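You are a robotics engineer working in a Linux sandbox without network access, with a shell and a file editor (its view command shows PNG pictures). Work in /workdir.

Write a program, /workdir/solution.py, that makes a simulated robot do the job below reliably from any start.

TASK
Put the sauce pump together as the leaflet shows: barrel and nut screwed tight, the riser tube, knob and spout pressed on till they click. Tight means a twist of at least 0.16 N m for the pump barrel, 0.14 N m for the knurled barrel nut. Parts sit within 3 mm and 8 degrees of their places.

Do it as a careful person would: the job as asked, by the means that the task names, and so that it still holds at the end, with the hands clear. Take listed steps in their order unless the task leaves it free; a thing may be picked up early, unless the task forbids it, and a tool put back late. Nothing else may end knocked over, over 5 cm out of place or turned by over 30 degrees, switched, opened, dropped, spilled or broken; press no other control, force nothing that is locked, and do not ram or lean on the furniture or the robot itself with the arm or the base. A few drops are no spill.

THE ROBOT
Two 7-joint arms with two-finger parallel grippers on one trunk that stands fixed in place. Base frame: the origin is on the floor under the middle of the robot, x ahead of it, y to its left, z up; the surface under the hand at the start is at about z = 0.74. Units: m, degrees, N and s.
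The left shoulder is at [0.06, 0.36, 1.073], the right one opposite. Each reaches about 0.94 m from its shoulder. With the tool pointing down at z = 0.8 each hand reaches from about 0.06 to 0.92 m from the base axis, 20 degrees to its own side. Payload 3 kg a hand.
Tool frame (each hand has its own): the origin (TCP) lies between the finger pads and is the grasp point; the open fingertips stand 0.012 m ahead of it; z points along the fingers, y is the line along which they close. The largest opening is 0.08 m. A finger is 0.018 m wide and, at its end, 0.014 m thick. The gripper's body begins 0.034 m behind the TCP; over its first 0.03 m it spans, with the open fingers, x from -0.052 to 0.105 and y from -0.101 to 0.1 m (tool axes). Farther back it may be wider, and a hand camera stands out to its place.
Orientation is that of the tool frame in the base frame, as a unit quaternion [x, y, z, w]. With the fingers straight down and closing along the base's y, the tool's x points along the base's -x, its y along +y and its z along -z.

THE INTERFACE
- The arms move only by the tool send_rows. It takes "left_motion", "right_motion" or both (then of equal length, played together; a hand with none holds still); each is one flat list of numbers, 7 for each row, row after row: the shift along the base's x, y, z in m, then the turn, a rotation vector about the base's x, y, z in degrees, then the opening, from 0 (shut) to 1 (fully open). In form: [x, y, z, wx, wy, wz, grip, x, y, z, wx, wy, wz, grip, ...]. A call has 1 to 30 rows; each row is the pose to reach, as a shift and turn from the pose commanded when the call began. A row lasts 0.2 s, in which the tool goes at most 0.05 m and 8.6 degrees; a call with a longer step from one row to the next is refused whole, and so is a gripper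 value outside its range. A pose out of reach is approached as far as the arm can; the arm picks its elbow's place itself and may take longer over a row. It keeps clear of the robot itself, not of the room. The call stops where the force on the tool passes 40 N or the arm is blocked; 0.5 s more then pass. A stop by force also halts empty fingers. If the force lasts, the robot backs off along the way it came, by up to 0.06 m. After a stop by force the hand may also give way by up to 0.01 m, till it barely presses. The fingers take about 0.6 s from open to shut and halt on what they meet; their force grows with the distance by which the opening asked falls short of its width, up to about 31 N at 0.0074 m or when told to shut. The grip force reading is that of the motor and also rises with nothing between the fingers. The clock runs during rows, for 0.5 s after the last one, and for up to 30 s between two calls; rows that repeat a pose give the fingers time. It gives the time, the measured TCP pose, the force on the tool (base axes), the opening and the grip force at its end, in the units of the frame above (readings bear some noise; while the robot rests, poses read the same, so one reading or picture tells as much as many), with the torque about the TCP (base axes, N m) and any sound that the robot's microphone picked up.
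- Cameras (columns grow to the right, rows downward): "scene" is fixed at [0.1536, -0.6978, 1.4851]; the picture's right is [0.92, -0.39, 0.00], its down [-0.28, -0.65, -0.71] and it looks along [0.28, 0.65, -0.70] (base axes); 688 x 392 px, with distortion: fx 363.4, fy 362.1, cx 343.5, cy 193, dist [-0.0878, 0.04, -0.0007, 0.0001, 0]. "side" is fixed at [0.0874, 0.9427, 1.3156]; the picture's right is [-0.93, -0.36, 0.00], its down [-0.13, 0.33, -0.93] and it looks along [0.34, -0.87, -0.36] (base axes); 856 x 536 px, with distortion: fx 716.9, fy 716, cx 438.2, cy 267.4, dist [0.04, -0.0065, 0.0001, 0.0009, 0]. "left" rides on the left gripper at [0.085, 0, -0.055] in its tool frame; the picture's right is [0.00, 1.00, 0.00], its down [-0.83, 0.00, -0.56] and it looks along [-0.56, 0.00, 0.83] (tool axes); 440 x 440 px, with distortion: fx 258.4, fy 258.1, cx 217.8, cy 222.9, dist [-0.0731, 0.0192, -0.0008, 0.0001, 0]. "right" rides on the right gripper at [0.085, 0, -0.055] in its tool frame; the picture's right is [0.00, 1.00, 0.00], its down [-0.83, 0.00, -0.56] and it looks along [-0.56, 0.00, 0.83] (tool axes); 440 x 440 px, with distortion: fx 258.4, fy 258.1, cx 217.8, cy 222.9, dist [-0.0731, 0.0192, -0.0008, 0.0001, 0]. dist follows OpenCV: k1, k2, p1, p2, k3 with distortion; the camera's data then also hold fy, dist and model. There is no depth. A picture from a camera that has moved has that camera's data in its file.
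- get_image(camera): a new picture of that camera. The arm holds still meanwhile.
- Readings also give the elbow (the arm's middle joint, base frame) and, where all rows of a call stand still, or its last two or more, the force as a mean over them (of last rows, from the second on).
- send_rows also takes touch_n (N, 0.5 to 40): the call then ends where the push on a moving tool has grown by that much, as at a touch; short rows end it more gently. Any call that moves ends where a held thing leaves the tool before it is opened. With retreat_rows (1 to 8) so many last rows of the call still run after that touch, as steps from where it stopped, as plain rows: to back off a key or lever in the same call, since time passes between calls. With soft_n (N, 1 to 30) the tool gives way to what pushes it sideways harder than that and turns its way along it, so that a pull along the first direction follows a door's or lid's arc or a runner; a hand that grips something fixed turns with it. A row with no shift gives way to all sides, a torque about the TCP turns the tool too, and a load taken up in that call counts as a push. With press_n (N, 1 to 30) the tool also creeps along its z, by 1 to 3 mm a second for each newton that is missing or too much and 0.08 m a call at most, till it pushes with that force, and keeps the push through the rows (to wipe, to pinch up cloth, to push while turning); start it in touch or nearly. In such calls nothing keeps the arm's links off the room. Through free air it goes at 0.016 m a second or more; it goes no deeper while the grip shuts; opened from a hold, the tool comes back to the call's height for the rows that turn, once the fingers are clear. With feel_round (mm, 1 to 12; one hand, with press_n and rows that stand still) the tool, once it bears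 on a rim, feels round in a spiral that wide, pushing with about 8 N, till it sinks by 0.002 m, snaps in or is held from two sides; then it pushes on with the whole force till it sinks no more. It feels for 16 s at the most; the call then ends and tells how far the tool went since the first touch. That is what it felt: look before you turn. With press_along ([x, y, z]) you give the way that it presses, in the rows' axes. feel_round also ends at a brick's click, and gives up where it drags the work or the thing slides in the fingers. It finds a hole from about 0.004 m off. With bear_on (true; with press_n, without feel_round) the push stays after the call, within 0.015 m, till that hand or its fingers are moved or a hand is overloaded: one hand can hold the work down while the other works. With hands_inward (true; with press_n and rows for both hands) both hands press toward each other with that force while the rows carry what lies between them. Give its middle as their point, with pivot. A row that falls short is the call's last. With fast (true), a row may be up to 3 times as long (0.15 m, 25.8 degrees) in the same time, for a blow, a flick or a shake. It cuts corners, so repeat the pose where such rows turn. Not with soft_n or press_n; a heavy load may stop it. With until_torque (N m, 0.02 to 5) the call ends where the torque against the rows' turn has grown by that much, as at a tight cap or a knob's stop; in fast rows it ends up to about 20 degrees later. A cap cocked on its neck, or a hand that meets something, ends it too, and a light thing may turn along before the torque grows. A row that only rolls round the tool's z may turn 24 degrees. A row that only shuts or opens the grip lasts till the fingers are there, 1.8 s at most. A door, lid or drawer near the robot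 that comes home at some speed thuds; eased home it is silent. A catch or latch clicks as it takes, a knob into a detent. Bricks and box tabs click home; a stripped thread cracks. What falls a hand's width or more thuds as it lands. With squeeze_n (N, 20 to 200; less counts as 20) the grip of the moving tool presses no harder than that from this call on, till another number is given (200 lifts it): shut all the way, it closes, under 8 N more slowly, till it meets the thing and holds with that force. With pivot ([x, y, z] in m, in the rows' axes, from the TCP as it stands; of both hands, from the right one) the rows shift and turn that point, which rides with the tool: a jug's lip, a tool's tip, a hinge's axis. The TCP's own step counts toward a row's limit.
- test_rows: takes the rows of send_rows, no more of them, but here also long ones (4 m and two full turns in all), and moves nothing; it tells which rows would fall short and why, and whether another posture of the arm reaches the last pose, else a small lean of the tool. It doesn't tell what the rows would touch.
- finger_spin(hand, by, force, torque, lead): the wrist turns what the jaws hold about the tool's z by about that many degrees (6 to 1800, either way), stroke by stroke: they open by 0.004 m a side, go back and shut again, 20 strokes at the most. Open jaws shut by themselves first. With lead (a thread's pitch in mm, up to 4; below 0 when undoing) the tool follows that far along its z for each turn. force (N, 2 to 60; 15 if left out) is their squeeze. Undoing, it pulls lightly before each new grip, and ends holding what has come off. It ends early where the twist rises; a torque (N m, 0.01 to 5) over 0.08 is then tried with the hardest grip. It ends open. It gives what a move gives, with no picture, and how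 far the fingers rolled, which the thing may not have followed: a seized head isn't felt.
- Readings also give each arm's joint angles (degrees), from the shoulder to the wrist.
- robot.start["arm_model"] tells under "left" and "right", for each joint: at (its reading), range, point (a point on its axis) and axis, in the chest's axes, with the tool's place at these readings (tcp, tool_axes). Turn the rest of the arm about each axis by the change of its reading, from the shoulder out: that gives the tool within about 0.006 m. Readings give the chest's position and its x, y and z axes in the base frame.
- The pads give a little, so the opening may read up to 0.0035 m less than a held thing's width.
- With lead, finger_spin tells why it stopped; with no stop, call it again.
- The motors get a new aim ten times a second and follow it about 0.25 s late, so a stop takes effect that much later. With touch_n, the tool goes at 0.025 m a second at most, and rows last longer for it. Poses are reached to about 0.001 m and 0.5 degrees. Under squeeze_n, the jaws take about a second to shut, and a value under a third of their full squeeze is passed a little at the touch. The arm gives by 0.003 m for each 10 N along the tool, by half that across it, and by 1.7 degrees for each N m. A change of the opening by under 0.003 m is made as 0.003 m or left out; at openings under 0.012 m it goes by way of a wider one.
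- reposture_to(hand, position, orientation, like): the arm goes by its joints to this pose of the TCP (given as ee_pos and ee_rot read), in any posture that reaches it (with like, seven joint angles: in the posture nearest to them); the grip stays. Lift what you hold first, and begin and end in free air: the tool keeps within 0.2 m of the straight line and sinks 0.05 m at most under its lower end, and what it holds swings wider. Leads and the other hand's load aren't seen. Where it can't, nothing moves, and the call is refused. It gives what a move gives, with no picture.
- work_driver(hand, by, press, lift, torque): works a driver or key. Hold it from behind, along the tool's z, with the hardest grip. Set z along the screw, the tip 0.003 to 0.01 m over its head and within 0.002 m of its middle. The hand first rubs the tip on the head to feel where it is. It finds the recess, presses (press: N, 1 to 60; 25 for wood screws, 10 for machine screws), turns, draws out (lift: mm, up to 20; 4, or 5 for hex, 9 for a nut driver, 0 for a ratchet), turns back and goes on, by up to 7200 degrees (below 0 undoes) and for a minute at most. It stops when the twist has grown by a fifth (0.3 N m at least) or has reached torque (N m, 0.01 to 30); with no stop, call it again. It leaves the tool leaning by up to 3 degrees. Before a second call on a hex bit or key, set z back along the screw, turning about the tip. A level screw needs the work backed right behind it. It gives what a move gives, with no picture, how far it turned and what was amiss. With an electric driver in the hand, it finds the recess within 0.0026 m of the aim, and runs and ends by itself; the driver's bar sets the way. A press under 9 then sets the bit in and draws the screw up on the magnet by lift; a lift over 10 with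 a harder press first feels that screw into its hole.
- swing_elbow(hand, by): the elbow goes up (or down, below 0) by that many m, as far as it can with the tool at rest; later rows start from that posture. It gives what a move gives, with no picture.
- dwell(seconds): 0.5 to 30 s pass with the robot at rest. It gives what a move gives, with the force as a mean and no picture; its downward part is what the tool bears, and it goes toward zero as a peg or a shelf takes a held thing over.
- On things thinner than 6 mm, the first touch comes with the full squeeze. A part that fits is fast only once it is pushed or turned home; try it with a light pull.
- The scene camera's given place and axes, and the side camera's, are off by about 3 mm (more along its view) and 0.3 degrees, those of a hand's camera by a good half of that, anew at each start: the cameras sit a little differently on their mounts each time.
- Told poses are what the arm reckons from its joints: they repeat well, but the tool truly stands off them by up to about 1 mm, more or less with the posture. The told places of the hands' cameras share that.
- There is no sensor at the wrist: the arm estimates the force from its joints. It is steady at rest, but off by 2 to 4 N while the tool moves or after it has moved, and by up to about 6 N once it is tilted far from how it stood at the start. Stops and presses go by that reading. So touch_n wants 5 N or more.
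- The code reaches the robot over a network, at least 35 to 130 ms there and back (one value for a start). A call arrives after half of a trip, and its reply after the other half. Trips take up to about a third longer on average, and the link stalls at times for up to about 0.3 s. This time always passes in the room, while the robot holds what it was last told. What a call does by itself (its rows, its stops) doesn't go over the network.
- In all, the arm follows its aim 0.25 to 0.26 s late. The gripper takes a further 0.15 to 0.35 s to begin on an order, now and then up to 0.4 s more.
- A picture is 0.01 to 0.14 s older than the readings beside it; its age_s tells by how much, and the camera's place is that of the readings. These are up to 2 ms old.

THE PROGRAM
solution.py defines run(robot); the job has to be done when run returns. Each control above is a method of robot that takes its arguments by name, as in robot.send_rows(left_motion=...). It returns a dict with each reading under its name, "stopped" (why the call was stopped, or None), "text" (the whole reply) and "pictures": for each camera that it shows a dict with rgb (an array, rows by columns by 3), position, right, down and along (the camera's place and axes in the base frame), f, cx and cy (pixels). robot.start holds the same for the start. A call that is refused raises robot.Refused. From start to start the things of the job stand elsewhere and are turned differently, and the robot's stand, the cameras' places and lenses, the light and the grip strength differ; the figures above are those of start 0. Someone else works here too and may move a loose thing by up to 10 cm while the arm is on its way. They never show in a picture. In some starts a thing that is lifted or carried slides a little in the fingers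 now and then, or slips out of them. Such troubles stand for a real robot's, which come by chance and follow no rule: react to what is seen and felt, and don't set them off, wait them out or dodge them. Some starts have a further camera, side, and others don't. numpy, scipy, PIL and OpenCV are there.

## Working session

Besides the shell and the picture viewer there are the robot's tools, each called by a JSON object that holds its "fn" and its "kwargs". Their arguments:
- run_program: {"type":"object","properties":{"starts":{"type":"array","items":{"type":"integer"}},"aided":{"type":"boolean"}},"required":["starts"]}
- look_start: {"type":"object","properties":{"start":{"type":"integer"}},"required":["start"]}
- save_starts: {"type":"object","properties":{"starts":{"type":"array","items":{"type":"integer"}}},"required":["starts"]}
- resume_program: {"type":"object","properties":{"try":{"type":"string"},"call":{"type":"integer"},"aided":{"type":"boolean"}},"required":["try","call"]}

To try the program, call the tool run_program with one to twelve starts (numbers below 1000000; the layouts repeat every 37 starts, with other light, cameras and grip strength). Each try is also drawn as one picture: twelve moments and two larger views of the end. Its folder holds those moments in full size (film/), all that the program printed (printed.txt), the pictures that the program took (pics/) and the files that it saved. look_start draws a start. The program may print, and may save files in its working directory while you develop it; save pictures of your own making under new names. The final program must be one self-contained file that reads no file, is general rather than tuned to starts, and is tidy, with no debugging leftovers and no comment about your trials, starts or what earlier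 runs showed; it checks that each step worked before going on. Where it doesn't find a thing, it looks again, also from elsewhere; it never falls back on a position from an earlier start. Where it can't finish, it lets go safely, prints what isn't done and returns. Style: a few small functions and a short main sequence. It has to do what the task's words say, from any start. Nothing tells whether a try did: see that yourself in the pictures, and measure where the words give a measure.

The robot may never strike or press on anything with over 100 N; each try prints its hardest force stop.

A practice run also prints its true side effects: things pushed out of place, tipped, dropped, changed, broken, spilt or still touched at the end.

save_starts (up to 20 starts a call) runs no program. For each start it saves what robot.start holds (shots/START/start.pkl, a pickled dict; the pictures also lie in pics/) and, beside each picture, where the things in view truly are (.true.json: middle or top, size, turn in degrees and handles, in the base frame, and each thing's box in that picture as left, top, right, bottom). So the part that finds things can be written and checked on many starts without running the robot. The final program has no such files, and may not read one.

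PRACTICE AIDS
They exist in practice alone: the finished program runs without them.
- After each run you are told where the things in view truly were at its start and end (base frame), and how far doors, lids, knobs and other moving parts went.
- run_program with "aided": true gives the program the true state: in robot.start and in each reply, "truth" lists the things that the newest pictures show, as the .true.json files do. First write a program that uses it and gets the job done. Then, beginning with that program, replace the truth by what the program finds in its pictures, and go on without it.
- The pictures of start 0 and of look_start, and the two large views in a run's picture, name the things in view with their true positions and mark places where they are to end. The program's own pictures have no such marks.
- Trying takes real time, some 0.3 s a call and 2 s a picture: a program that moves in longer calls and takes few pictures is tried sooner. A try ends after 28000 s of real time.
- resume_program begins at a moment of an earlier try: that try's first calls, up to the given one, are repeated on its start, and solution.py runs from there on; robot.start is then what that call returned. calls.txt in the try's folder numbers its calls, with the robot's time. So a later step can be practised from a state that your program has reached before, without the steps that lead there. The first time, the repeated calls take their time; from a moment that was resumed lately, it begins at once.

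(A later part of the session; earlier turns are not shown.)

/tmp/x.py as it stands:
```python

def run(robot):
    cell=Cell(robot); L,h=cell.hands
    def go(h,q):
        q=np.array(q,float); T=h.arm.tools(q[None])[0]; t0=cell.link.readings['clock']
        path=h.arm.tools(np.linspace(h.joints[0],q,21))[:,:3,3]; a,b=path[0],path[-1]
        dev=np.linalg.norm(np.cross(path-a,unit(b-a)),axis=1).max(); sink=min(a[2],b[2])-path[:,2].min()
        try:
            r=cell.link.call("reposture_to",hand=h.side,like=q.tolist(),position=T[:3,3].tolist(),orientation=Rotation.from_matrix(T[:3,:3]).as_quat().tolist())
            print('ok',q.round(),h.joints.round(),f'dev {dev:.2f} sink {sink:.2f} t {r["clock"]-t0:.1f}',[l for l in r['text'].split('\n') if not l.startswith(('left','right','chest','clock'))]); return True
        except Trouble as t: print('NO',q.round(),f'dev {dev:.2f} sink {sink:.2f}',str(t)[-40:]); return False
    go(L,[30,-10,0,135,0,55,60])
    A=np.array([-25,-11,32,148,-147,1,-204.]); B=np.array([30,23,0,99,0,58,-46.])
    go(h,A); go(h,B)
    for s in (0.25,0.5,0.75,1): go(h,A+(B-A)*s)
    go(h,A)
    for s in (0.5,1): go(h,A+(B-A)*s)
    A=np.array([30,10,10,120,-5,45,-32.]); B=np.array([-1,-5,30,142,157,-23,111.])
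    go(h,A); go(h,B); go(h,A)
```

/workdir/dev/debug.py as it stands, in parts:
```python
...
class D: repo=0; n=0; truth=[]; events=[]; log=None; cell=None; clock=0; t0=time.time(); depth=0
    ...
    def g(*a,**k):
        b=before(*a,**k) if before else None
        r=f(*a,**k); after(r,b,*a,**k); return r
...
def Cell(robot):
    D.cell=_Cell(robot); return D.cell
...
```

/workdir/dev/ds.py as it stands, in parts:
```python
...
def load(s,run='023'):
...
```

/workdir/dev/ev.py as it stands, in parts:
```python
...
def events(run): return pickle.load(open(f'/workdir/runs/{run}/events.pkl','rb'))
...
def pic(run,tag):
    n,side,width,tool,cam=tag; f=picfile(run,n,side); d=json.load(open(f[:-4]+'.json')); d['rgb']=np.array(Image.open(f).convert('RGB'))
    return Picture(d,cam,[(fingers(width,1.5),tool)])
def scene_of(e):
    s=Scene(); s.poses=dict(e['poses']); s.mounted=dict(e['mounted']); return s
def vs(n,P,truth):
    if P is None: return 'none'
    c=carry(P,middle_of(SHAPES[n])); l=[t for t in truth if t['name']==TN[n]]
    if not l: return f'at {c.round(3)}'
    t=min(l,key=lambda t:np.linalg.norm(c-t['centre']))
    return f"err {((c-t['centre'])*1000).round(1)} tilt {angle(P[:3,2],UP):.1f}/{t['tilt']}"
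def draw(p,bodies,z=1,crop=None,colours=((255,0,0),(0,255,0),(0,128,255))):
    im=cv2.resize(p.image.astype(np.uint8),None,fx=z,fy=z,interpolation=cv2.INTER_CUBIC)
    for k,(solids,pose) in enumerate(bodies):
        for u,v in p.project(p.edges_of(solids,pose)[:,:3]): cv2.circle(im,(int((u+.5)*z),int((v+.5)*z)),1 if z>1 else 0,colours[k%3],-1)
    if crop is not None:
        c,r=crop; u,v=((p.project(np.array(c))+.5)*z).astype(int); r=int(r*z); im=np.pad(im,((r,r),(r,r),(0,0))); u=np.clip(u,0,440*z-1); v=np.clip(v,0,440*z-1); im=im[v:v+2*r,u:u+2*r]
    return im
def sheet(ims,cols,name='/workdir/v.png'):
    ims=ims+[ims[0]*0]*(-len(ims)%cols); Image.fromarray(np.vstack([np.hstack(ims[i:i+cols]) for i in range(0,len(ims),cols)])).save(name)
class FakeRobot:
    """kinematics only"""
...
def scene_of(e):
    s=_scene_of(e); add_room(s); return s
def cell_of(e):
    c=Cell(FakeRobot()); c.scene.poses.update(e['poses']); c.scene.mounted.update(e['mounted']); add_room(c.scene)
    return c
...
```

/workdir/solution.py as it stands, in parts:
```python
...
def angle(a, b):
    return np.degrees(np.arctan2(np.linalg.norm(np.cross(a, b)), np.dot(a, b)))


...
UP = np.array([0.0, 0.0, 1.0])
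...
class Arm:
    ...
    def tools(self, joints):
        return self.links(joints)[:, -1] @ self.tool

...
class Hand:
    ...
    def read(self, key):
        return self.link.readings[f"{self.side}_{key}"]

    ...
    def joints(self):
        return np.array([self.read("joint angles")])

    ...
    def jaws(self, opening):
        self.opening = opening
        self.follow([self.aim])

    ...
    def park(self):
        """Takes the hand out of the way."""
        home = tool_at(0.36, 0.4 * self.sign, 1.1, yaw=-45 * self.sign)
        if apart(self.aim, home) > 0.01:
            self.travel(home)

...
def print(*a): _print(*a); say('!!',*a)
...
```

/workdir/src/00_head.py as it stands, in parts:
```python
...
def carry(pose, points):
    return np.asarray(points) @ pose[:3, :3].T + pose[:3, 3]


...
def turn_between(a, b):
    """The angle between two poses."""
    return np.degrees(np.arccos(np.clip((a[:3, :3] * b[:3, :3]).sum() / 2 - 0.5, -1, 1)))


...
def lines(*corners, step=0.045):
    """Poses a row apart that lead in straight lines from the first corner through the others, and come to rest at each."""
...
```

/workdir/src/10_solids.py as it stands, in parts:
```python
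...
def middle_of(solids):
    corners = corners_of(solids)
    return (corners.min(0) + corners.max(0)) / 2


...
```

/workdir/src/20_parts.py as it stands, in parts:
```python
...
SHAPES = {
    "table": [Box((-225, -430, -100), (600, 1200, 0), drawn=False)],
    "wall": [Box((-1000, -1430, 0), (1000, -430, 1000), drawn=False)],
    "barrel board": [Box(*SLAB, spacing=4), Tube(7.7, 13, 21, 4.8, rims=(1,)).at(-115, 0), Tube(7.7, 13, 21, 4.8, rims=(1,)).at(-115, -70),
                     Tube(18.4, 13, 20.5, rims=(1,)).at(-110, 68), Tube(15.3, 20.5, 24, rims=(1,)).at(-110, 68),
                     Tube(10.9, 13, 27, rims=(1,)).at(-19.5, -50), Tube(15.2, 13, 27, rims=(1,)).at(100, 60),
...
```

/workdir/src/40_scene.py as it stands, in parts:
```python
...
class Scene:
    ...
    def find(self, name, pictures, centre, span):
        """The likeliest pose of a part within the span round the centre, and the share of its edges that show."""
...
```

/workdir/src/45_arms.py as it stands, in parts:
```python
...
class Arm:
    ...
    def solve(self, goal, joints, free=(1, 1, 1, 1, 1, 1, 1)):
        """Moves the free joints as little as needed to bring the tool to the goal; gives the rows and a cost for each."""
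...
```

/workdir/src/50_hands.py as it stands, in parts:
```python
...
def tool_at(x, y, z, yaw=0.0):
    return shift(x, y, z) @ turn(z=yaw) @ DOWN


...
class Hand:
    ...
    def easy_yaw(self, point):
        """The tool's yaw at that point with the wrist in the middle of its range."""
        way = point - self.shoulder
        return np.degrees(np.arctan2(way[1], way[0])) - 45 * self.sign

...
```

```bash
cd /workdir && cat runs/032_start4/log.txt | cut -c1-400
```

```text
[353 0s 0r] == yellow collar
[358 13s 11r]  find yellow collar 0.04 share 0.73 err [ 0.  -0.1 -0.7] tilt 40.8/41
[358 13s 13r]  pick yellow collar right [ 0.485 -0.278  0.761] lean [ -0. -41.] yaw -0 final cost 0.67 crowd 3.77
[360 24s 18r]    reposture off right [ -26.  -20.   33.  149. -148.   -9. -200.] [-27.1, -19.3, 35.6, 147.4, -155.7, -8.9, -191.5]
[362 26s 20r]   refine pick yellow collar 3 share 0.72 err [-0.   0.  -0.6] tilt 40.9/41
[362 26s 20r]   refine pick yellow collar 1 share 0.68 err [ 0.1  0.1 -0.4] tilt 41.4/41
[365 31s 23r]   creep left -0.51 z 760.7 calls 1 F [1.5, 1.5, -0.2]
[366 33s 25r]   jaws 0.0 -> 29.2 Mz 0.27 0.23
[368 35s 27r]   hold yellow collar share 0.51 moved(tool) [-0.8   0.05 -0.16] turned 0.14 err [0.5 0.6 0.2] tilt 41.0/41
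[369 37s 30r]    REFUSED reposture_to {'like': [29.643, 22.751, 0.001, 99.373, -0.077, 57.973, -31.435], 'position': [0.63, -0.036, 0.991], 'orientation': [-0.508, 0.861, -0.001, -0.001]} [[4.1, -47.9, -9.9, 155.2, -7.7, 72.5, -45.3], [-24.0, -2.6, 31.5, 148.1, -150.0, 7.4, -202.6]]
[369 37s 30r] !! Trying again: the robot refused reposture_to: it found no way there; nothing moved.
[369 37s 30r] !! Stopped: the yellow collar is not in its place after 1 tries. Not done: yellow collar, green collar, knob, spout
[369 37s 32r]    REFUSED reposture_to {'like': [9.58, -0.382, 0.079, 131.683, -0.184, 48.694, -89.849], 'position': [0.565, -0.274, 0.991], 'orientation': [0.764, -0.645, 0.001, 0.001]} [[4.1, -47.9, -9.9, 155.2, -7.7, 72.5, -45.3], [-24.0, -2.6, 31.5, 148.1, -150.0, 7.4, -202.6]]
[369 37s 32r] !! While clearing away: the robot refused reposture_to: it found no way there; nothing moved.
[369 37s 32r] end; repostures 1
```

```bash
cd /workdir && python3 - <<'E'
s=open('/tmp/x.py').read()
i=s.index("    go(L,[30")
s=s[:i]+"""    L.park()
    A=np.array([-24.0, -2.6, 31.5, 148.1, -150.0, 7.4, -202.6]); B=np.array([29.643, 22.751, 0.001, 99.373, -0.077, 57.973, -31.435]); C=np.array([9.58, -0.382, 0.079, 131.683, -0.184, 48.694, -89.849])
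    A0=np.array([-25,-11,32,148,-147,1,-204.])
    go(h,A0); go(h,A); go(h,B); go(h,A); go(h,C); go(h,A); h.jaws(0); go(h,B); go(h,A); go(h,C); go(h,A0); go(h,B)
"""
open('/tmp/x.py','w').write(s)
E
cat src/*.py /tmp/x.py > solution.py
```

```text
(no output)
```

{"fn": "run_program", "kwargs": {"starts": [4]}}

```text
start 4: the program ran to its end; ended at 53 s after 13 calls; force stops 0; side effects: none; picture: runs/033_start4/film.png
truly, at the start (base frame, m): valve block middle [0.638, -0.059, 0.764], turned -74.0 degrees; large valve ball middle [0.54, 0.165, 0.771], turned -90.0 degrees; small valve ball middle [0.54, 0.095, 0.767], turned -90.0 degrees; barrel seal middle [0.545, 0.233, 0.764], turned -90.0 degrees; pump lid middle [0.755, -0.275, 0.772], turned -90.0 degrees; return spring middle [0.598, 0.145, 0.78], turned -108.0 degrees; plunger middle [0.68, 0.155, 0.807], turned 121.0 degrees; portion collar middle [0.492, -0.278, 0.754], turned 96.0 degrees; portion collar middle [0.658, -0.302, 0.759], turned 177.0 degrees; pump barrel middle [0.755, 0.225, 0.798], turned -90.0 degrees; riser tube middle [0.811, 0.132, 0.767], turned 70.0 degrees; knurled barrel nut middle [0.619, -0.215, 0.762], turned -102.0 degrees; plunger knob middle [0.529, -0.205, 0.765], turned 93.0 degrees; sauce spout middle [0.547, -0.396, 0.758], turned -25.0 degrees; lid board middle [0.655, -0.275, 0.752], turned -90.0 degrees; barrel board middle [0.655, 0.165, 0.757], turned -90.0 degrees
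truly, at the end (base frame, m): valve block middle [0.638, -0.059, 0.764], turned -74.0 degrees; large valve ball middle [0.54, 0.165, 0.771], turned -90.0 degrees; small valve ball middle [0.54, 0.095, 0.767], turned -90.0 degrees; barrel seal middle [0.545, 0.233, 0.764], turned -90.0 degrees; pump lid middle [0.755, -0.275, 0.772], turned -90.0 degrees; return spring middle [0.598, 0.145, 0.78], turned -108.0 degrees; plunger middle [0.68, 0.155, 0.807], turned 121.0 degrees; portion collar middle [0.492, -0.278, 0.754], turned 96.0 degrees; portion collar middle [0.658, -0.302, 0.759], turned 177.0 degrees; pump barrel middle [0.755, 0.225, 0.798], turned -90.0 degrees; riser tube middle [0.811, 0.132, 0.767], turned 70.0 degrees; knurled barrel nut middle [0.619, -0.215, 0.762], turned -102.0 degrees; plunger knob middle [0.529, -0.205, 0.765], turned 93.0 degrees; sauce spout middle [0.547, -0.396, 0.758], turned -25.0 degrees; barrel board middle [0.655, 0.165, 0.757], turned -90.0 degrees; lid board middle [0.655, -0.275, 0.752], turned -90.0 degrees
ok [ -25.  -11.   32.  148. -147.    1. -204.] [[ -26.  -11.   33.  148. -147.    1. -204.]] dev 0.08 sink 0.00 t 6.0 []
ok [ -24.   -3.   32.  148. -150.    7. -203.] [[ -25.   -3.   32.  148. -150.    8. -202.]] dev 0.00 sink 0.00 t 1.0 []
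ok [ 30.  23.   0.  99.  -0.  58. -31.] [[ 30.  23.  -0.  99.  -0.  58. -31.]] dev 0.12 sink 0.00 t 4.9 []
ok [ -24.   -3.   32.  148. -150.    7. -203.] [[ -19.   -3.   27.  148. -150.    8. -203.]] dev 0.12 sink 0.00 t 5.1 []
ok [ 10.  -0.   0. 132.  -0.  49. -90.] [[-14.  -0.  24. 132.  -0.  49. -90.]] dev 0.04 sink 0.00 t 4.4 []
ok [ -24.   -3.   32.  148. -150.    7. -203.] [[ -13.   -2.   20.  148. -148.    8. -205.]] dev 0.04 sink 0.00 t 4.4 []
ok [ 30.  23.   0.  99.  -0.  58. -31.] [[ 28.  23.   2.  99.  -1.  58. -31.]] dev 0.12 sink 0.00 t 4.9 []
ok [ -24.   -3.   32.  148. -150.    7. -203.] [[ -10.   -2.   18.  148. -150.    8. -204.]] dev 0.12 sink 0.00 t 4.8 []
ok [ 10.  -0.   0. 132.  -0.  49. -90.] [[ -6.  -0.  16. 132.  -0.  49. -90.]] dev 0.04 sink 0.00 t 4.4 []
ok [ -25.  -11.   32.  148. -147.    1. -204.] [[ -24.  -11.   30.  148. -145.    1. -206.]] dev 0.04 sink 0.00 t 4.2 []
ok [ 30.  23.   0.  99.  -0.  58. -31.] [[ 29.  23.   0.  99.  -0.  58. -31.]] dev 0.13 sink 0.00 t 4.9 []
```

```bash
cd /workdir && tail -4 runs/032_start4/calls.txt; python3 - <<'E'
s=open('/tmp/x.py').read()
i=s.index("    L.park()")
s=s[:i]+"""    h.opening=0
    A=h.joints[0]; B=np.array([29.643, 22.751, 0.001, 99.373, -0.077, 57.973, -31.435]); C=np.array([9.58, -0.382, 0.079, 131.683, -0.184, 48.694, -89.849])
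    A0=np.array([-25,-11,32,148,-147,1,-204.])
    print([round(angle(T[:3,2],-UP)) for T in h.arm.tools(np.linspace(A,B,11))])
    for s in (1,0.9,0.75,0.5,0.25,0.1):
        if go(h,A+(B-A)*s): break
    for s in (1,0.9,0.75,0.5,0.25,0.1):
        if go(h,A+(B-A)*s): break
    go(h,B); go(h,A); go(h,A0)
"""
open('/tmp/x.py','w').write(s)
E
cat src/*.py /tmp/x.py > solution.py
```

```text
13 32.8 s send_rows
14 34.6 s send_rows
15 34.7 s get_image
16 37.0 s send_rows
```

{"fn": "resume_program", "kwargs": {"try": "032_start4", "call": 16, "aided": true}}

```text
start 4: the program ran to its end; ended at 41 s after 14 calls; force stops 0; side effects: sp yellow is still touched; picture: runs/034_start4/film.png
truly, at the start (base frame, m): valve block middle [0.638, -0.059, 0.764], turned -74.0 degrees; large valve ball middle [0.54, 0.165, 0.771], turned -90.0 degrees; small valve ball middle [0.54, 0.095, 0.767], turned -90.0 degrees; barrel seal middle [0.545, 0.233, 0.764], turned -90.0 degrees; pump lid middle [0.755, -0.275, 0.772], turned -90.0 degrees; return spring middle [0.598, 0.145, 0.78], turned -108.0 degrees; plunger middle [0.68, 0.155, 0.807], turned 121.0 degrees; portion collar middle [0.492, -0.278, 0.754], turned 96.0 degrees; portion collar middle [0.658, -0.302, 0.759], turned 177.0 degrees; pump barrel middle [0.755, 0.225, 0.798], turned -90.0 degrees; riser tube middle [0.811, 0.132, 0.767], turned 70.0 degrees; knurled barrel nut middle [0.619, -0.215, 0.762], turned -102.0 degrees; plunger knob middle [0.529, -0.205, 0.765], turned 93.0 degrees; sauce spout middle [0.547, -0.396, 0.758], turned -25.0 degrees; lid board middle [0.655, -0.275, 0.752], turned -90.0 degrees; barrel board middle [0.655, 0.165, 0.757], turned -90.0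 degrees
truly, at the end (base frame, m): valve block middle [0.638, -0.059, 0.764], turned -74.0 degrees; large valve ball middle [0.54, 0.165, 0.771], turned -90.0 degrees; small valve ball middle [0.54, 0.095, 0.767], turned -90.0 degrees; barrel seal middle [0.545, 0.233, 0.764], turned -90.0 degrees; pump lid middle [0.755, -0.275, 0.772], turned -90.0 degrees; return spring middle [0.598, 0.145, 0.78], turned -108.0 degrees; plunger middle [0.68, 0.155, 0.807], turned 121.0 degrees; portion collar middle [0.607, -0.224, 0.967], turned 28.0 degrees; portion collar middle [0.658, -0.302, 0.759], turned 177.0 degrees; pump barrel middle [0.755, 0.225, 0.798], turned -90.0 degrees; riser tube middle [0.811, 0.132, 0.767], turned 70.0 degrees; knurled barrel nut middle [0.619, -0.215, 0.762], turned -102.0 degrees; plunger knob middle [0.529, -0.205, 0.765], turned 93.0 degrees; sauce spout middle [0.547, -0.396, 0.758], turned -25.0 degrees; lid board middle [0.655, -0.275, 0.752], turned -90.0 degrees; sauce pump leaflet middle [0.958, -0.069, 0.873], turned -90.0 degrees
[41, 46, 50, 51, 49, 45, 39, 31, 22, 11, 0]
NO [ 30.  23.   0.  99.  -0.  58. -31.] dev 0.12 sink 0.00 to: it found no way there; nothing moved
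NO [ 24.  20.   3. 104. -15.  53. -49.] dev 0.09 sink 0.00 to: it found no way there; nothing moved
NO [ 16.  16.   8. 112. -38.  45. -74.] dev 0.04 sink 0.00 to: it found no way there; nothing moved
NO [   3.   10.   16.  124.  -75.   33. -117.] dev 0.01 sink 0.00 to: it found no way there; nothing moved
NO [ -11.    4.   24.  136. -113.   20. -160.] dev 0.00 sink 0.00 to: it found no way there; nothing moved
ok [ -19.   -0.   28.  143. -135.   12. -185.] [[ -22.    0.   32.  143. -135.   12. -186.]] dev 0.00 sink 0.00 t 1.8 []
NO [ 30.  23.   0.  99.  -0.  58. -31.] dev 0.11 sink 0.00 to: it found no way there; nothing moved
NO [ 24.  20.   3. 104. -15.  53. -49.] dev 0.08 sink 0.00 to: it found no way there; nothing moved
NO [ 16.  16.   8. 112. -38.  45. -74.] dev 0.04 sink 0.00 to: it found no way there; nothing moved
NO [   3.   10.   16.  124.  -75.   33. -117.] dev 0.00 sink 0.00 to: it found no way there; nothing moved
ok [ -11.    4.   24.  136. -113.   20. -160.] [[  -9.    4.   22.  136. -113.   20. -160.]] dev 0.00 sink 0.00 t 2.1 []
NO [ 30.  23.   0.  99.  -0.  58. -31.] dev 0.07 sink 0.00 to: it found no way there; nothing moved
NO [ -24.   -3.   32.  148. -150.    7. -203.] dev 0.00 sink 0.00 to: it found no way there; nothing moved
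NO [ -25.  -11.   32.  148. -147.    1. -204.] dev 0.01 sink 0.00 to: it found no way there; nothing moved
```

```bash
cd /workdir && cat > /tmp/a.py <<'E'
exec(open('dev/ev.py').read())
c=Cell(FakeRobot()); L,h=c.hands
A=np.array([-24.0, -2.6, 31.5, 148.1, -150.0, 7.4, -202.6]); B=np.array([29.643, 22.751, 0.001, 99.373, -0.077, 57.973, -31.435])
def t(a,b):
    T=h.arm.tools(np.linspace(A+(B-A)*a,A+(B-A)*b,21)); g=T[:,2,:3]
    L=[T[0]]+lines(T[0],T[-1],step=0.001)
    print(a,b,'grav change',max(round(angle(g[0],x)) for x in g),'end',round(angle(g[0],g[-1])),'turn',round(turn_between(T[0],T[-1])),'z change',round(angle(T[0][:3,2],T[-1][:3,2])), 'beyond',round(max(angle(g[0],x)+angle(g[-1],x) for x in g)-angle(g[0],g[-1])))
for a,b in ((0,1),(0,.5),(0,.25),(0,.1),(.1,.5),(.1,.25),(.25,1),(.25,0)): t(a,b)
E
python3 /tmp/a.py; grep -c reposture runs/030_start*/calls.txt
```

```text
0 1 grav change 80 end 41 turn 73 z change 41 beyond 83
0 0.5 grav change 79 end 79 turn 157 z change 18 beyond 19
0 0.25 grav change 50 end 50 turn 80 z change 12 beyond 2
0 0.1 grav change 21 end 21 turn 32 z change 6 beyond 0
0.1 0.5 grav change 71 end 71 turn 125 z change 16 beyond 9
0.1 0.25 grav change 32 end 32 turn 48 z change 7 beyond 0
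0.25 1 grav change 69 end 51 turn 147 z change 51 beyond 50
0.25 0 grav change 50 end 50 turn 80 z change 12 beyond 2
runs/030_start17/calls.txt:11
runs/030_start28/calls.txt:13
runs/030_start4/calls.txt:11
runs/030_start8/calls.txt:24
```

```bash
cd /workdir && cat > /tmp/a.py <<'E'
exec(open('dev/ev.py').read())
c=cell_of(pickle.load(open('runs/030_start8/state_375.pkl','rb'))); h=c.hands[1]; s=c.scene
m=carry(s.poses['green collar'],middle_of(SHAPES['green collar']))
for roll in (50,-50):
  for dz in (0.07,0.1,0.2):
    p=m+dz*UP; T=tool_at(*p,yaw=h.easy_yaw(p)+roll)
    q,k=h.arm.solve(T,h.arm.SEEDS,free=(1,1,0,1,1,1,1))
    o=np.argsort(k)[:3]; print(roll,dz,q[o].round(),k[o].round(1),q[1].round(),k[1])
E
python3 /tmp/a.py
```

```text
50 0.07 [[ -1.  18.  30. 142. 157. -23. 111.]
 [ 23.  -3.   0. 173.   0.  10. -95.]
 [ 23.  -3.   0. 173.   0.  10. -95.]] [3.7 inf inf] [ 23.  -3.   0. 173.   0.  10. -95.] inf
50 0.1 [[ 23. -11.   0. 173.   0.  18. -95.]
 [ 23. -11.   0. 173.   0.  18. -95.]
 [ 23. -11.   0. 173.   0.  18. -95.]] [inf inf inf] [ 23. -11.   0. 173.   0.  18. -95.] inf
50 0.2 [[  -2.  -37.   30.  170.   25.   47. -113.]
 [  -2.  -37.   30.  170.   25.   47. -113.]
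 [  -2.  -37.   30.  170.   25.   47. -113.]] [1.9 1.9 1.9] [ 23. -34.   0. 170.   0.  43. -95.] inf
-50 0.07 [[ 23.  -3.   0. 173.   0.  10.   5.]
 [ 23.  -3.   0. 173.   0.  10.   5.]
 [ 23.  -3.   0. 173.   0.  10.   5.]] [inf inf inf] [ 23.  -3.   0. 173.   0.  10.   5.] inf
-50 0.1 [[ 23. -11.   0. 173.   0.  18.   5.]
 [ 23. -11.   0. 173.   0.  18.   5.]
 [ 23. -11.   0. 173.   0.  18.   5.]] [inf inf inf] [ 23. -11.   0. 173.   0.  18.   5.] inf
-50 0.2 [[ -2. -37.  30. 170.  25.  47. -13.]
 [ -2. -37.  30. 170.  25.  47. -13.]
 [ -2. -37.  30. 170.  25.  47. -13.]] [1.9 1.9 1.9] [ 23. -34.   0. 170.   0.  43.   5.] inf
```

```bash
cd /workdir && cat > dev/twist.py <<'E'
import sys,re
for run in sys.argv[1:]:
    L=open(f'/workdir/runs/{run}/log.txt').read().split('\n'); out=''; stop=''
    for l in L:
        if ' stroke ' in l: out+='\n   '+l.split('] ')[1][:22].split(' [')[0]+': '
        m=re.search(r'stopped in row (\d+).*torque grew',l)
        if m: stop='@'+m.group(1)
        m=re.search(r'jaws (49.0|58.6) -> \S+ Mz (\S+) (\S+)',l)
        if m: out+=f'{float(m.group(2))-float(m.group(3)):.2f}{stop} '; stop=''
    print(run,out)
E
python3 dev/twist.py $(cd runs; ls -d 027_* 030_*)
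```

```text
027_start10 
    stroke barrel left: 0.03 0.03 0.00 -0.01 0.01 -0.01 -0.03 0.00 0.34@11 0.02 
    stroke nut right: 0.02 -0.03@19 0.04@18 0.00 0.02@20 0.01 -0.07@18 0.01@18 0.61@21 0.04 
027_start11 
    stroke barrel right: -0.03@3 0.03 -0.03@14 -0.04 -0.09 0.09 0.01 0.08 0.03 0.01@3 0.00@5 0.47@7 0.00 
027_start12 
    stroke barrel left: 0.01 -0.02 -0.01 0.00@14 -0.02 -0.01 0.02 -0.04 0.56@19 0.00 
027_start17 
    stroke barrel left: 0.04 0.01 0.05 0.03 -0.03 0.01 0.04 0.01 0.40@12 0.00 
    stroke nut right: 0.10 -0.02@7 -0.04 -0.01 -0.04 0.13 -0.03 0.02 -0.01@8 0.37@15 -0.06 
027_start28 
    stroke barrel left: -0.01 -0.03 0.02 0.02 0.03 0.02 0.00 0.03 0.42@14 0.01 
    stroke nut left: 0.01 0.05 0.07 -0.01 0.14 0.08 0.00 0.05 0.47@15 0.07 
027_start3 
    stroke barrel left: 0.04 0.02 -0.03 0.05@5 -0.03 -0.11 -0.03 0.04 -0.04 0.19@8 0.35@3 -0.01 
    stroke nut left: 0.00@20 -0.09 0.09 -0.02 -0.02@21 0.02 -0.08 0.01 0.39@10 -0.03 
027_start4 
027_start5 
    stroke barrel left: 0.05 0.01 0.03 0.00 -0.02@4 -0.01 0.02 0.00@6 -0.11 0.17@21 0.28@2 0.00 
    stroke nut right: 0.00@20 0.05 0.02@21 -0.04 -0.02@17 -0.02 0.02@21 0.00 0.53@13 -0.04 
027_start6 
    stroke barrel left: 0.02 -0.02 0.11 0.08 -0.12 0.04 0.00@11 0.02 0.28@21 -0.04 
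    stroke nut left: -0.07 0.05 0.00 -0.09 -0.14 0.02 0.03 0.07 0.18@16 0.64@2 -0.09 
027_start7 
027_start8 
    stroke barrel left: 0.00 -0.02 0.04 0.00 -0.01 -0.04 0.02 0.04 0.29@15 0.02 
027_start9 
    stroke barrel left: 0.02 0.03 -0.01@15 -0.02 0.04 0.02 -0.04 -0.06 0.40@17 0.01 
    stroke nut right: -0.01 -0.05 -0.02 0.00 -0.03@8 0.06 0.05 0.11 0.00 0.47@8 0.00 
030_start17 
    stroke barrel left: -0.02 0.08 0.05 0.00 0.04 0.51@15 
    stroke nut right: 0.00 0.04 -0.11 0.04 0.02 0.01@19 0.07 0.05 0.23@15 0.13@2 0.49@2 
030_start28 
    stroke barrel left: 0.04 0.04 -0.01 0.12 -0.03 0.48@17 
    stroke nut left: 0.00@15 0.01 -0.03 0.04 0.02 -0.05 -0.01 0.04 -0.02@8 0.13 0.13 0.08 0.56@6 
030_start4 
    stroke barrel right: -0.05 0.11 0.09@12 -0.01 0.02 0.35@4 
    stroke nut right: -0.09 -0.03 0.00 0.13 0.05 0.00@12 -0.13 0.01 0.00 -0.01 -0.17 0.14@15 0.58@4 
030_start8 
    stroke barrel left: 0.01 0.08 -0.02 0.01 -0.03 0.41@16 
    stroke nut right: 0.01@20 -0.03 0.14 -0.02@19 0.02 0.05 0.00@21 -0.01 0.12@14 0.20@2 0.20@2 0.22@2 0.26@2 
```

```bash
cd /workdir && for s in 8 17 28; do sed -n '/== spout/,$p' runs/030_start$s/log.txt | cut -c1-200; done; sed -n '/== riser/,/== lid/p' runs/030_start8/log.txt | cut -c1-200;  sed -n '/== riser/,/== lid/p' runs/030_start4/log.txt | cut -c1-200
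```

```text
[439 969s 1312r] == spout
[444 979s 1322r]  find spout 0.04 share 0.33 err [ 0.6 -2.6  1.7] tilt 67.8/90
[444 979s 1329r]  pick spout right [ 0.51  -0.389  0.76 ] lean [-8. 21.] yaw -159 PASS cost 9.12 crowd 3.01
[448 997s 1341r]   refine pick spout 3 share 0.25 err [ 0.7 -2.9  1.9] tilt 68.7/90
[448 997s 1341r]   refine pick spout 1 share 0.23 err [ 0.5 -3.7  1.9] tilt 68.7/90
[451 1002s 1345r]   creep left 0.32 z 760.0 calls 1 F [-0.7, 1.4, -1.1]
[452 1003s 1346r]   jaws 0.0 -> 10.5 Mz 0.0 0.0
[454 1004s 1348r]   hold spout share 0.01 moved(tool) [0. 0. 0.] turned 0.0 err [-1.5 -1.   1.2] tilt 67.8/94
[456 1012s 1358r]  meeting right [ 0.579 -0.     1.051] lean [ 36. -13.] yaw 19 left [0.636 0.032 1.057] lean [-36. -13.] yaw -163 1.5
[457 1012s 1359r]   hold spout share 0.04 moved(tool) [0. 0. 0.] turned 0.0 err [1.2 0.1 1.5] tilt 41.3/66
[460 1018s 1365r]   fit hand_over spout share 0.15 moved [-0.04  0.69  0.  ] err [1.3 0.5 1.6] tilt 41.3/66
[463 1022s 1370r]   creep left -0.36 z 1056.6 calls 1 F [1.6, 3.8, 1.9]
[464 1024s 1372r]   jaws 0.0 -> 25.1 Mz -0.11 -0.13
[465 1025s 1373r]   jaws 27.2 -> 27.6 Mz -0.04 -0.09
[468 1029s 1379r]   hold spout share 0.35 moved(tool) [ 5.43  0.03 -0.25] turned 0.09 err [6.  5.  2.8] tilt 41.4/46
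[470 1032s 1383r]   hold spout share 0.34 moved(tool) [-0.04  0.01 -0.04] turned 0.41 err [8.  1.8 2.6] tilt 0.7/7
[470 1032s 1383r]   fit measure_block block share 0.51 moved [-1.25  0.32  0.62] err [-0.4 -0.7 -0.2] tilt 0.0/0 yaw 0.5
[474 1037s 1390r]   creep left 23.83 z 939.3 calls 2 F [1.6, 0.1, 0.9]
[475 1043s 1404r]    reply: ['the left tool went since the first touch: [0.0039, 0.0019, -0.008]', 'stopped in row 3 (left hand): it sank and bears again, or is held from two sides; the commanded pose
[476 1044s 1406r]   creep left 14.83 z 930.3 calls 1 F [0.7, 0.6, 1.9]
[476 1044s 1406r]   lowered False left [ 0.5  -0.06  0.92] lean [-2. 15.] yaw -171 [36, 25, 5, 104, 12, 62, -138]
[477 1046s 1409r]   creep left -0.02 z 944.5 calls 1 F [0.9, 0.6, -0.1]
[477 1046s 1409r] !! Trying again: the spout did not go home; it stayed 10 mm above its place.
[482 1059s 1427r]   fit measure_block block share 0.57 moved [ 1.5  -0.45 -0.08] err [ 0.9 -1.2 -0.3] tilt 0.0/0 yaw 0.0
[485 1068s 1438r]   hold spout share 0.25 moved(tool) [ 0.03 -0.02 10.97] turned 0.01 err [3.2 0.2 1.3] tilt 0.4/13
[485 1068s 1438r]   fit measure_block block share 0.52 moved [-1.27 -0.05 -0.  ] err [-0.1 -1.2 -0.3] tilt 0.0/0 yaw 0.5
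[489 1074s 1450r]   creep left 4.93 z 930.9 calls 2 F [0.2, 1.0, 1.8]
[489 1074s 1450r]   lowered True left [ 0.503 -0.06   0.931] lean [-3. 15.] yaw -170 [35, 25, 6, 104, 11, 61, -136]
[500 1085s 1476r]    reply: ['heard: snap']
[501 1086s 1479r]   press True z 925.4
[502 1088s 1483r]   jaws 29.6 -> 30.1 Mz 0.13 0.13
[505 1093s 1488r]   fit measure_block block share 0.62 moved [-0.29 -0.7  -0.08] err [-0.5 -0.9 -0.4] tilt 0.0/0 yaw 0.4
[505 1093s 1488r]   sits spout share 0.6 off [-0.78  0.75  0.25] err [-0.6 -1.4 -1.9] tilt 0.0/0
[505 1093s 1488r]  done spout err [ 0.1 -1.6 -2.2] tilt 0.0/0
[505 1093s 1488r] !! The pump is assembled.
[506 1096s 1490r] end; repostures 24
[428 942s 1263r] == spout
[429 945s 1265r]    reposture off right [ -2.  -2.   0. 135.   0.  47. -95.] [14.4, -2.5, -16.0, 135.5, -1.1, 46.7, -94.2]
[433 952s 1274r]  find spout 0.04 share 0.62 err [ 0.2 -1.3  1. ] tilt 175.0/174
[433 952s 1278r]  pick spout right [ 0.552 -0.373  0.757] lean [-2. -2.] yaw -38 PASS cost 9.47 crowd 4.58
[435 962s 1284r]   refine pick spout 3 share 0.61 err [ 0.2 -1.3  1. ] tilt 175.2/174
[435 962s 1284r]   refine pick spout 1 share 0.57 err [ 0.3 -1.5  0.8] tilt 175.2/174
[438 967s 1287r]   creep left 0.57 z 757.6 calls 1 F [-0.6, 1.1, 0.3]
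[439 968s 1288r]   jaws 0.0 -> 10.5 Mz 0.14 0.14
[441 970s 1291r]   hold spout share 0.54 moved(tool) [ 1.88 -0.   -1.04] turned 2.76 err [-1.1  0.7  1.7] tilt 174.5/174
[442 976s 1298r]  meeting right [ 0.579 -0.     1.079] lean [91. -6.] yaw -8 left [0.618 0.012 1.076] lean [-91.  -6.] yaw 8 0.0
[443 976s 1299r]   hold spout share 0.47 moved(tool) [ 0.21 -0.02 -0.  ] turned 0.23 err [-1.2 -2.7  0.2] tilt 90.6/91
[447 982s 1307r]   fit hand_over spout share 0.6 moved [ 1.81  1.65 -0.38] err [ 0.6 -1.1  0.1] tilt 90.2/91
[450 987s 1313r]   creep left 0.42 z 1076.5 calls 1 F [2.8, 1.6, 4.6]
[451 988s 1315r]   jaws 0.0 -> 22.7 Mz -0.36 -0.38
[452 990s 1316r]   jaws 27.2 -> 27.5 Mz 0.06 0.04
[455 995s 1323r]   hold spout share 0.39 moved(tool) [ 0.32 -0.04 -0.28] turned 0.05 err [-0.1 -0.2  0.6] tilt 90.5/91
[457 999s 1328r]   hold spout share 0.47 moved(tool) [ 0.16 -0.08 -0.04] turned 1.52 err [-0.1 -0.2  0.4] tilt 1.2/1
[457 999s 1328r]   fit measure_block block share 0.54 moved [-0.26 -0.66  0.46] err [ 0.9 -0.2 -0.4] tilt 0.0/0 yaw 0.6
[461 1005s 1336r]   creep left 18.22 z 932.9 calls 2 F [1.0, 0.3, -1.1]
[462 1009s 1347r]    reply: ['the left tool went since the first touch: [-0.003, -0.0002, -0.0108]', 'stopped in row 3 (left hand): it sank and bears again, or is held from two sides; the commanded po
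[462 1009s 1347r]   lowered True left [ 0.523 -0.034  0.92 ] lean [ 0. -2.] yaw 5 [37, 20, 4, 116, -4, 43, 49]
[470 1017s 1367r]    reply: ['heard: snap']
[471 1018s 1369r]   press True z 921.1
[472 1019s 1371r]   jaws 29.6 -> 29.5 Mz 0.16 0.15
[475 1024s 1376r]   fit measure_block block share 0.53 moved [-0.72 -0.96  0.24] err [ 0.3 -1.2 -0.2] tilt 0.0/0 yaw 0.8
[475 1024s 1376r]   sits spout share 0.57 off [-0.9   0.33  0.64] err [ 1.  -1.6 -1.4] tilt 0.0/0
[475 1024s 1376r]  done spout err [ 1.9 -1.4 -2. ] tilt 0.0/0
[475 1024s 1376r] !! The pump is assembled.
[476 1028s 1379r] end; repostures 11
[448 1012s 1360r] == spout
[452 1022s 1370r]  find spout 0.04 share 0.52 err [-0.2  1.2  0.7] tilt 90.4/91
[452 1022s 1373r]  pick spout right [ 0.608 -0.344  0.758] lean [2. 2.] yaw -37 PASS cost 8.67 crowd 3.82
[454 1031s 1379r]   refine pick spout 3 share 0.52 err [-0.2  1.4  0.5] tilt 90.9/91
[454 1031s 1379r]   refine pick spout 1 share 0.54 err [-0.2  1.6  0.6] tilt 91.1/91
[457 1036s 1382r]   creep left -0.45 z 756.8 calls 1 F [-1.3, 2.3, 0.5]
[458 1038s 1383r]   jaws 0.0 -> 10.6 Mz 0.1 0.13
[460 1040s 1386r]   hold spout share 0.5 moved(tool) [ 0.24 -0.03 -0.58] turned 1.93 err [-0.2  1.2  0.3] tilt 92.3/92
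[462 1048s 1395r]  meeting right [0.581 0.    1.051] lean [46. -3.] yaw -172 left [0.641 0.016 1.059] lean [-46.  -3.] yaw -2 1.5
[463 1048s 1397r]   hold spout share 0.47 moved(tool) [ 0.09 -0.06 -0.46] turned 2.26 err [ 1.5 -1.3  0.4] tilt 47.3/49
[466 1053s 1402r]   fit hand_over spout share 0.4 moved [-0.78 -0.48 -0.31] err [ 1.7 -1.1 -0.7] tilt 47.8/49
[469 1058s 1408r]   creep left 0.02 z 1059.3 calls 1 F [-1.1, -0.6, 1.1]
[470 1059s 1409r]   jaws 0.0 -> 23.0 Mz 0.08 0.1
[471 1060s 1411r]   jaws 27.2 -> 27.6 Mz -0.19 -0.09
[474 1066s 1419r]   hold spout share 0.57 moved(tool) [-0.09  0.04  0.11] turned 0.03 err [ 1.4 -1.6 -1. ] tilt 47.9/48
[476 1069s 1424r]   hold spout share 0.44 moved(tool) [-0.   -0.04 -0.24] turned 0.47 err [ 1.3 -1.2 -1.9] tilt 0.3/0
[476 1069s 1424r]   fit measure_block block share 0.59 moved [-0.47 -0.59  0.25] err [ 1.4  0.2 -0.6] tilt 0.0/0 yaw 0.7
[480 1075s 1434r]   creep left 15.89 z 929.8 calls 2 F [-0.2, -1.5, 2.3]
[481 1078s 1441r]    reply: ['the left tool went since the first touch: [-0.0005, 0.0002, -0.0085]', 'stopped in row 3 (left hand): it sank and bears again, or is held from two sides; the commanded po
[481 1078s 1441r]   lowered True left [0.555 0.009 0.919] lean [ 4. 15.] yaw -13 [41, 28, -8, 100, 10, 67, 15]
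[488 1085s 1459r]    reply: ['heard: snap']
[489 1086s 1461r]   press True z 919.9
[490 1088s 1464r]   jaws 29.6 -> 30.0 Mz 0.1 0.02
[493 1092s 1468r]   fit measure_block block share 0.59 moved [-1.06 -0.54  0.65] err [ 0.3 -0.3  0. ] tilt 0.0/0 yaw 0.7
[493 1092s 1468r]   sits spout share 0.57 off [-0.55  0.4   0.68] err [-0.1 -1.2 -1.1] tilt 0.0/0
[493 1092s 1468r]  done spout err [ 0.5 -1.3 -1.8] tilt 0.0/0
[493 1092s 1468r] !! The pump is assembled.
[494 1095s 1471r] end; repostures 13
[153 371s 528r] == riser
[157 379s 537r]  find riser 0.04 share 0.48 err [-0.7 -1.2 -0. ] tilt 86.3/86
[157 379s 540r]  pick riser left [0.687 0.17  0.778] lean [  1. -15.] yaw 16 PASS cost 12.0 crowd 0.16
[161 389s 547r]   refine pick riser 3 share 0.45 err [-0.6 -1.5 -0.2] tilt 86.3/86
[161 389s 547r]   refine pick riser 1 share 0.5 err [ 1.  -1.2 -1.4] tilt 86.6/86
[164 394s 551r]   creep left -0.39 z 777.5 calls 1 F [2.7, 0.7, 3.3]
[165 395s 552r]   jaws 0.0 -> 3.1 Mz -0.1 -0.06
[167 397s 555r]   hold riser share 0.39 moved(tool) [-0.04 -0.16  0.94] turned 0.51 err [-0.1 -1.  -1.6] tilt 86.9/86
[169 402s 562r]  meeting left [ 0.58  -0.     0.995] lean [-46. -15.] yaw -8 right [ 0.577 -0.042  1.002] lean [ 46. -15.] yaw 98 0.0
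[170 402s 563r]   hold riser share 0.47 moved(tool) [-0.    0.25  0.18] turned 0.7 err [-1.1 -1.9 -1.2] tilt 47.9/48
[173 407s 569r]   fit hand_over riser share 0.31 moved [1.15 0.49 1.77] err [ 0.  -2.  -0.1] tilt 48.7/48
[176 412s 575r]   creep left -0.44 z 1002.8 calls 1 F [-2.1, 0.5, 2.2]
[177 413s 577r]   jaws 0.0 -> 21.4 Mz -0.05 -0.05
[178 414s 578r]   jaws 19.5 -> 19.2 Mz -0.3 -0.33
[181 418s 584r]   hold riser share 0.33 moved(tool) [-1.44  0.16  1.42] turned 0.36 err [0.3 0.2 0.5] tilt 48.3/48
[183 422s 590r]   hold riser share 0.48 moved(tool) [ 0.2   0.02 -0.07] turned 0.18 err [ 0.6 -0.2 -0.5] tilt 0.2/0
[183 422s 590r]   fit measure_block block share 0.55 moved [1.68 1.37 0.13] err [-0.   0.2 -1.6] tilt 0.0/0 yaw -0.2
[187 427s 598r]   creep left 21.8 z 898.2 calls 2 F [0.0, -0.3, 0.1]
[188 445s 628r]    reply: ['the right tool went since the first touch: [0.0008, -0.0027, -0.0009]']
[188 445s 628r]   lowered True right [ 0.505 -0.061  0.881] lean [ 0. -0.] yaw 65 [32, 15, 2, 131, -1, 34, -31]
[192 449s 635r]    reply: ['heard: snap']
[193 450s 636r]   press True z 881.9
[194 452s 638r]   jaws 28.0 -> 27.6 Mz 0.06 -0.02
[197 454s 642r]   fit measure_block block share 0.57 moved [-0.11  0.15 -0.01] err [-0.   0.3 -1.6] tilt 0.0/0 yaw 0.1
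[197 454s 642r]   sits riser share 0.49 off [ 0.35 -0.26  0.18] err [-0.2  0.2 -1.9] tilt 0.0/0
[197 454s 642r]  done riser err [-0.6  0.5 -2.1] tilt 0.0/0
[197 454s 642r] == lid
[149 381s 549r] == riser
[154 394s 562r]  find riser 0.04 share 0.54 err [-0.2 -1.  -0.5] tilt 76.5/76
[154 394s 565r]  pick riser left [0.8   0.13  0.788] lean [-21. -25.] yaw 165 PASS cost 12.0 crowd 0.17
[158 407s 577r]   refine pick riser 3 share 0.5 err [-0.1 -0.8 -0.6] tilt 76.6/76
[158 407s 577r]   refine pick riser 1 share 0.53 err [-0.2 -0.6 -1.9] tilt 76.9/76
[161 412s 581r]   creep left -0.13 z 788.2 calls 1 F [0.4, 0.0, 1.7]
[162 414s 583r]   jaws 0.0 -> 3.2 Mz 0.12 0.03
[164 416s 586r]   hold riser share 0.58 moved(tool) [0.03 0.17 1.48] turned 0.62 err [-0.1 -0.3 -0.6] tilt 75.9/75
[167 422s 593r]  meeting left [ 0.58  -0.     0.995] lean [-45.   0.] yaw 180 right [ 0.579 -0.042  1.002] lean [45. -0.] yaw 90 0.0
[168 422s 594r]   hold riser share 0.43 moved(tool) [-0.05  0.38  0.42] turned 0.63 err [-0.5 -0.7 -0.1] tilt 44.1/43
[171 426s 601r]   fit hand_over riser share 0.54 moved [-0.22 -0.24 -0.51] err [-0.5 -1.   0.3] tilt 44.1/43
[174 431s 606r]   creep left 0.04 z 1001.8 calls 1 F [2.0, -3.6, 2.7]
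[175 433s 608r]   jaws 0.0 -> 21.6 Mz 0.17 0.17
[176 434s 609r]   jaws 19.5 -> 19.1 Mz 0.18 0.2
[179 440s 618r]   hold riser share 0.52 moved(tool) [-0.37  0.08  0.36] turned 0.06 err [-0.5 -0.5 -0.3] tilt 43.8/43
[181 444s 623r]   hold riser share 0.58 moved(tool) [-0.3  -0.08  0.09] turned 0.03 err [-0.4  0.5  0.5] tilt 0.2/1
[181 444s 624r]   fit measure_block block share 0.58 moved [0.35 0.93 0.03] err [ 0.1  0.8 -1.1] tilt 0.0/0 yaw -0.7
[186 452s 633r]   creep left 7.67 z 884.1 calls 3 F [0.0, -1.3, 0.4]
[186 452s 633r]   lowered True right [ 0.648 -0.099  0.881] lean [-0.  0.] yaw 69 [29, 30, -5, 106, 4, 44, -48]
[195 462s 649r]    reply: ['heard: snap']
[196 463s 651r]   press True z 882.7
[197 464s 653r]   jaws 28.0 -> 27.7 Mz 0.21 0.19
[200 468s 656r]   fit measure_block block share 0.58 moved [-0.02 -0.34 -0.07] err [ 0.2  0.5 -1.1] tilt 0.0/0 yaw -0.5
[200 468s 656r]   sits riser share 0.53 off [0.09 0.07 0.46] err [-0.5 -0.  -1.2] tilt 0.0/0
[200 468s 656r]  done riser err [-0.6 -0.1 -1.6] tilt 0.0/0
[200 468s 656r] == lid
```

```bash
cd /workdir && cat > /tmp/a.py <<'E'
exec(open('dev/ev.py').read())
import time
run='030_start8'; ev=events(run)
fs=[e for e in ev if e['kind']=='find' and e['name']=='spout']
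for e in fs: print(e['n'],e['span'],round(e['result'][1],2),vs('spout',e['result'][0],e['truth']))
e=fs[-1]; P=[pic(run,t) for t in e['pics']]; s=scene_of(e); s.poses['spout']=fs[0]['result'][0]
res=[]
for k in range(4):
    t=time.time(); r=s.find('spout',P,e['centre'],e['span']); print(round(r[1],2),vs('spout',r[0],e['truth']),time.time()-t); res.append(r)
b=max(res,key=lambda r:r[1])[0]
m=carry(b,middle_of(SHAPES['spout']))
sheet([draw(p,B,3,(m,110)) for p in P for B in ([(SHAPES['spout'],e['result'][0]),(SHAPES['spout'],b)],[])],2)
E
python3 /tmp/a.py
```

```text
22 0.33 0.34 err [-1.8  0.3  2.7] tilt 57.9/90
444 0.035 0.33 err [ 0.6 -2.6  1.7] tilt 67.8/90
0.36 err [-0.  -1.4  0.7] tilt 75.5/90 1.7616233825683594
0.37 err [ 0.5 -2.3  2. ] tilt 72.6/90 1.6331496238708496
0.49 err [-0.7 -0.4  1. ] tilt 92.9/90 1.6847119331359863
0.37 err [ 0.5 -2.2  1.9] tilt 73.1/90 1.6647510528564453
```

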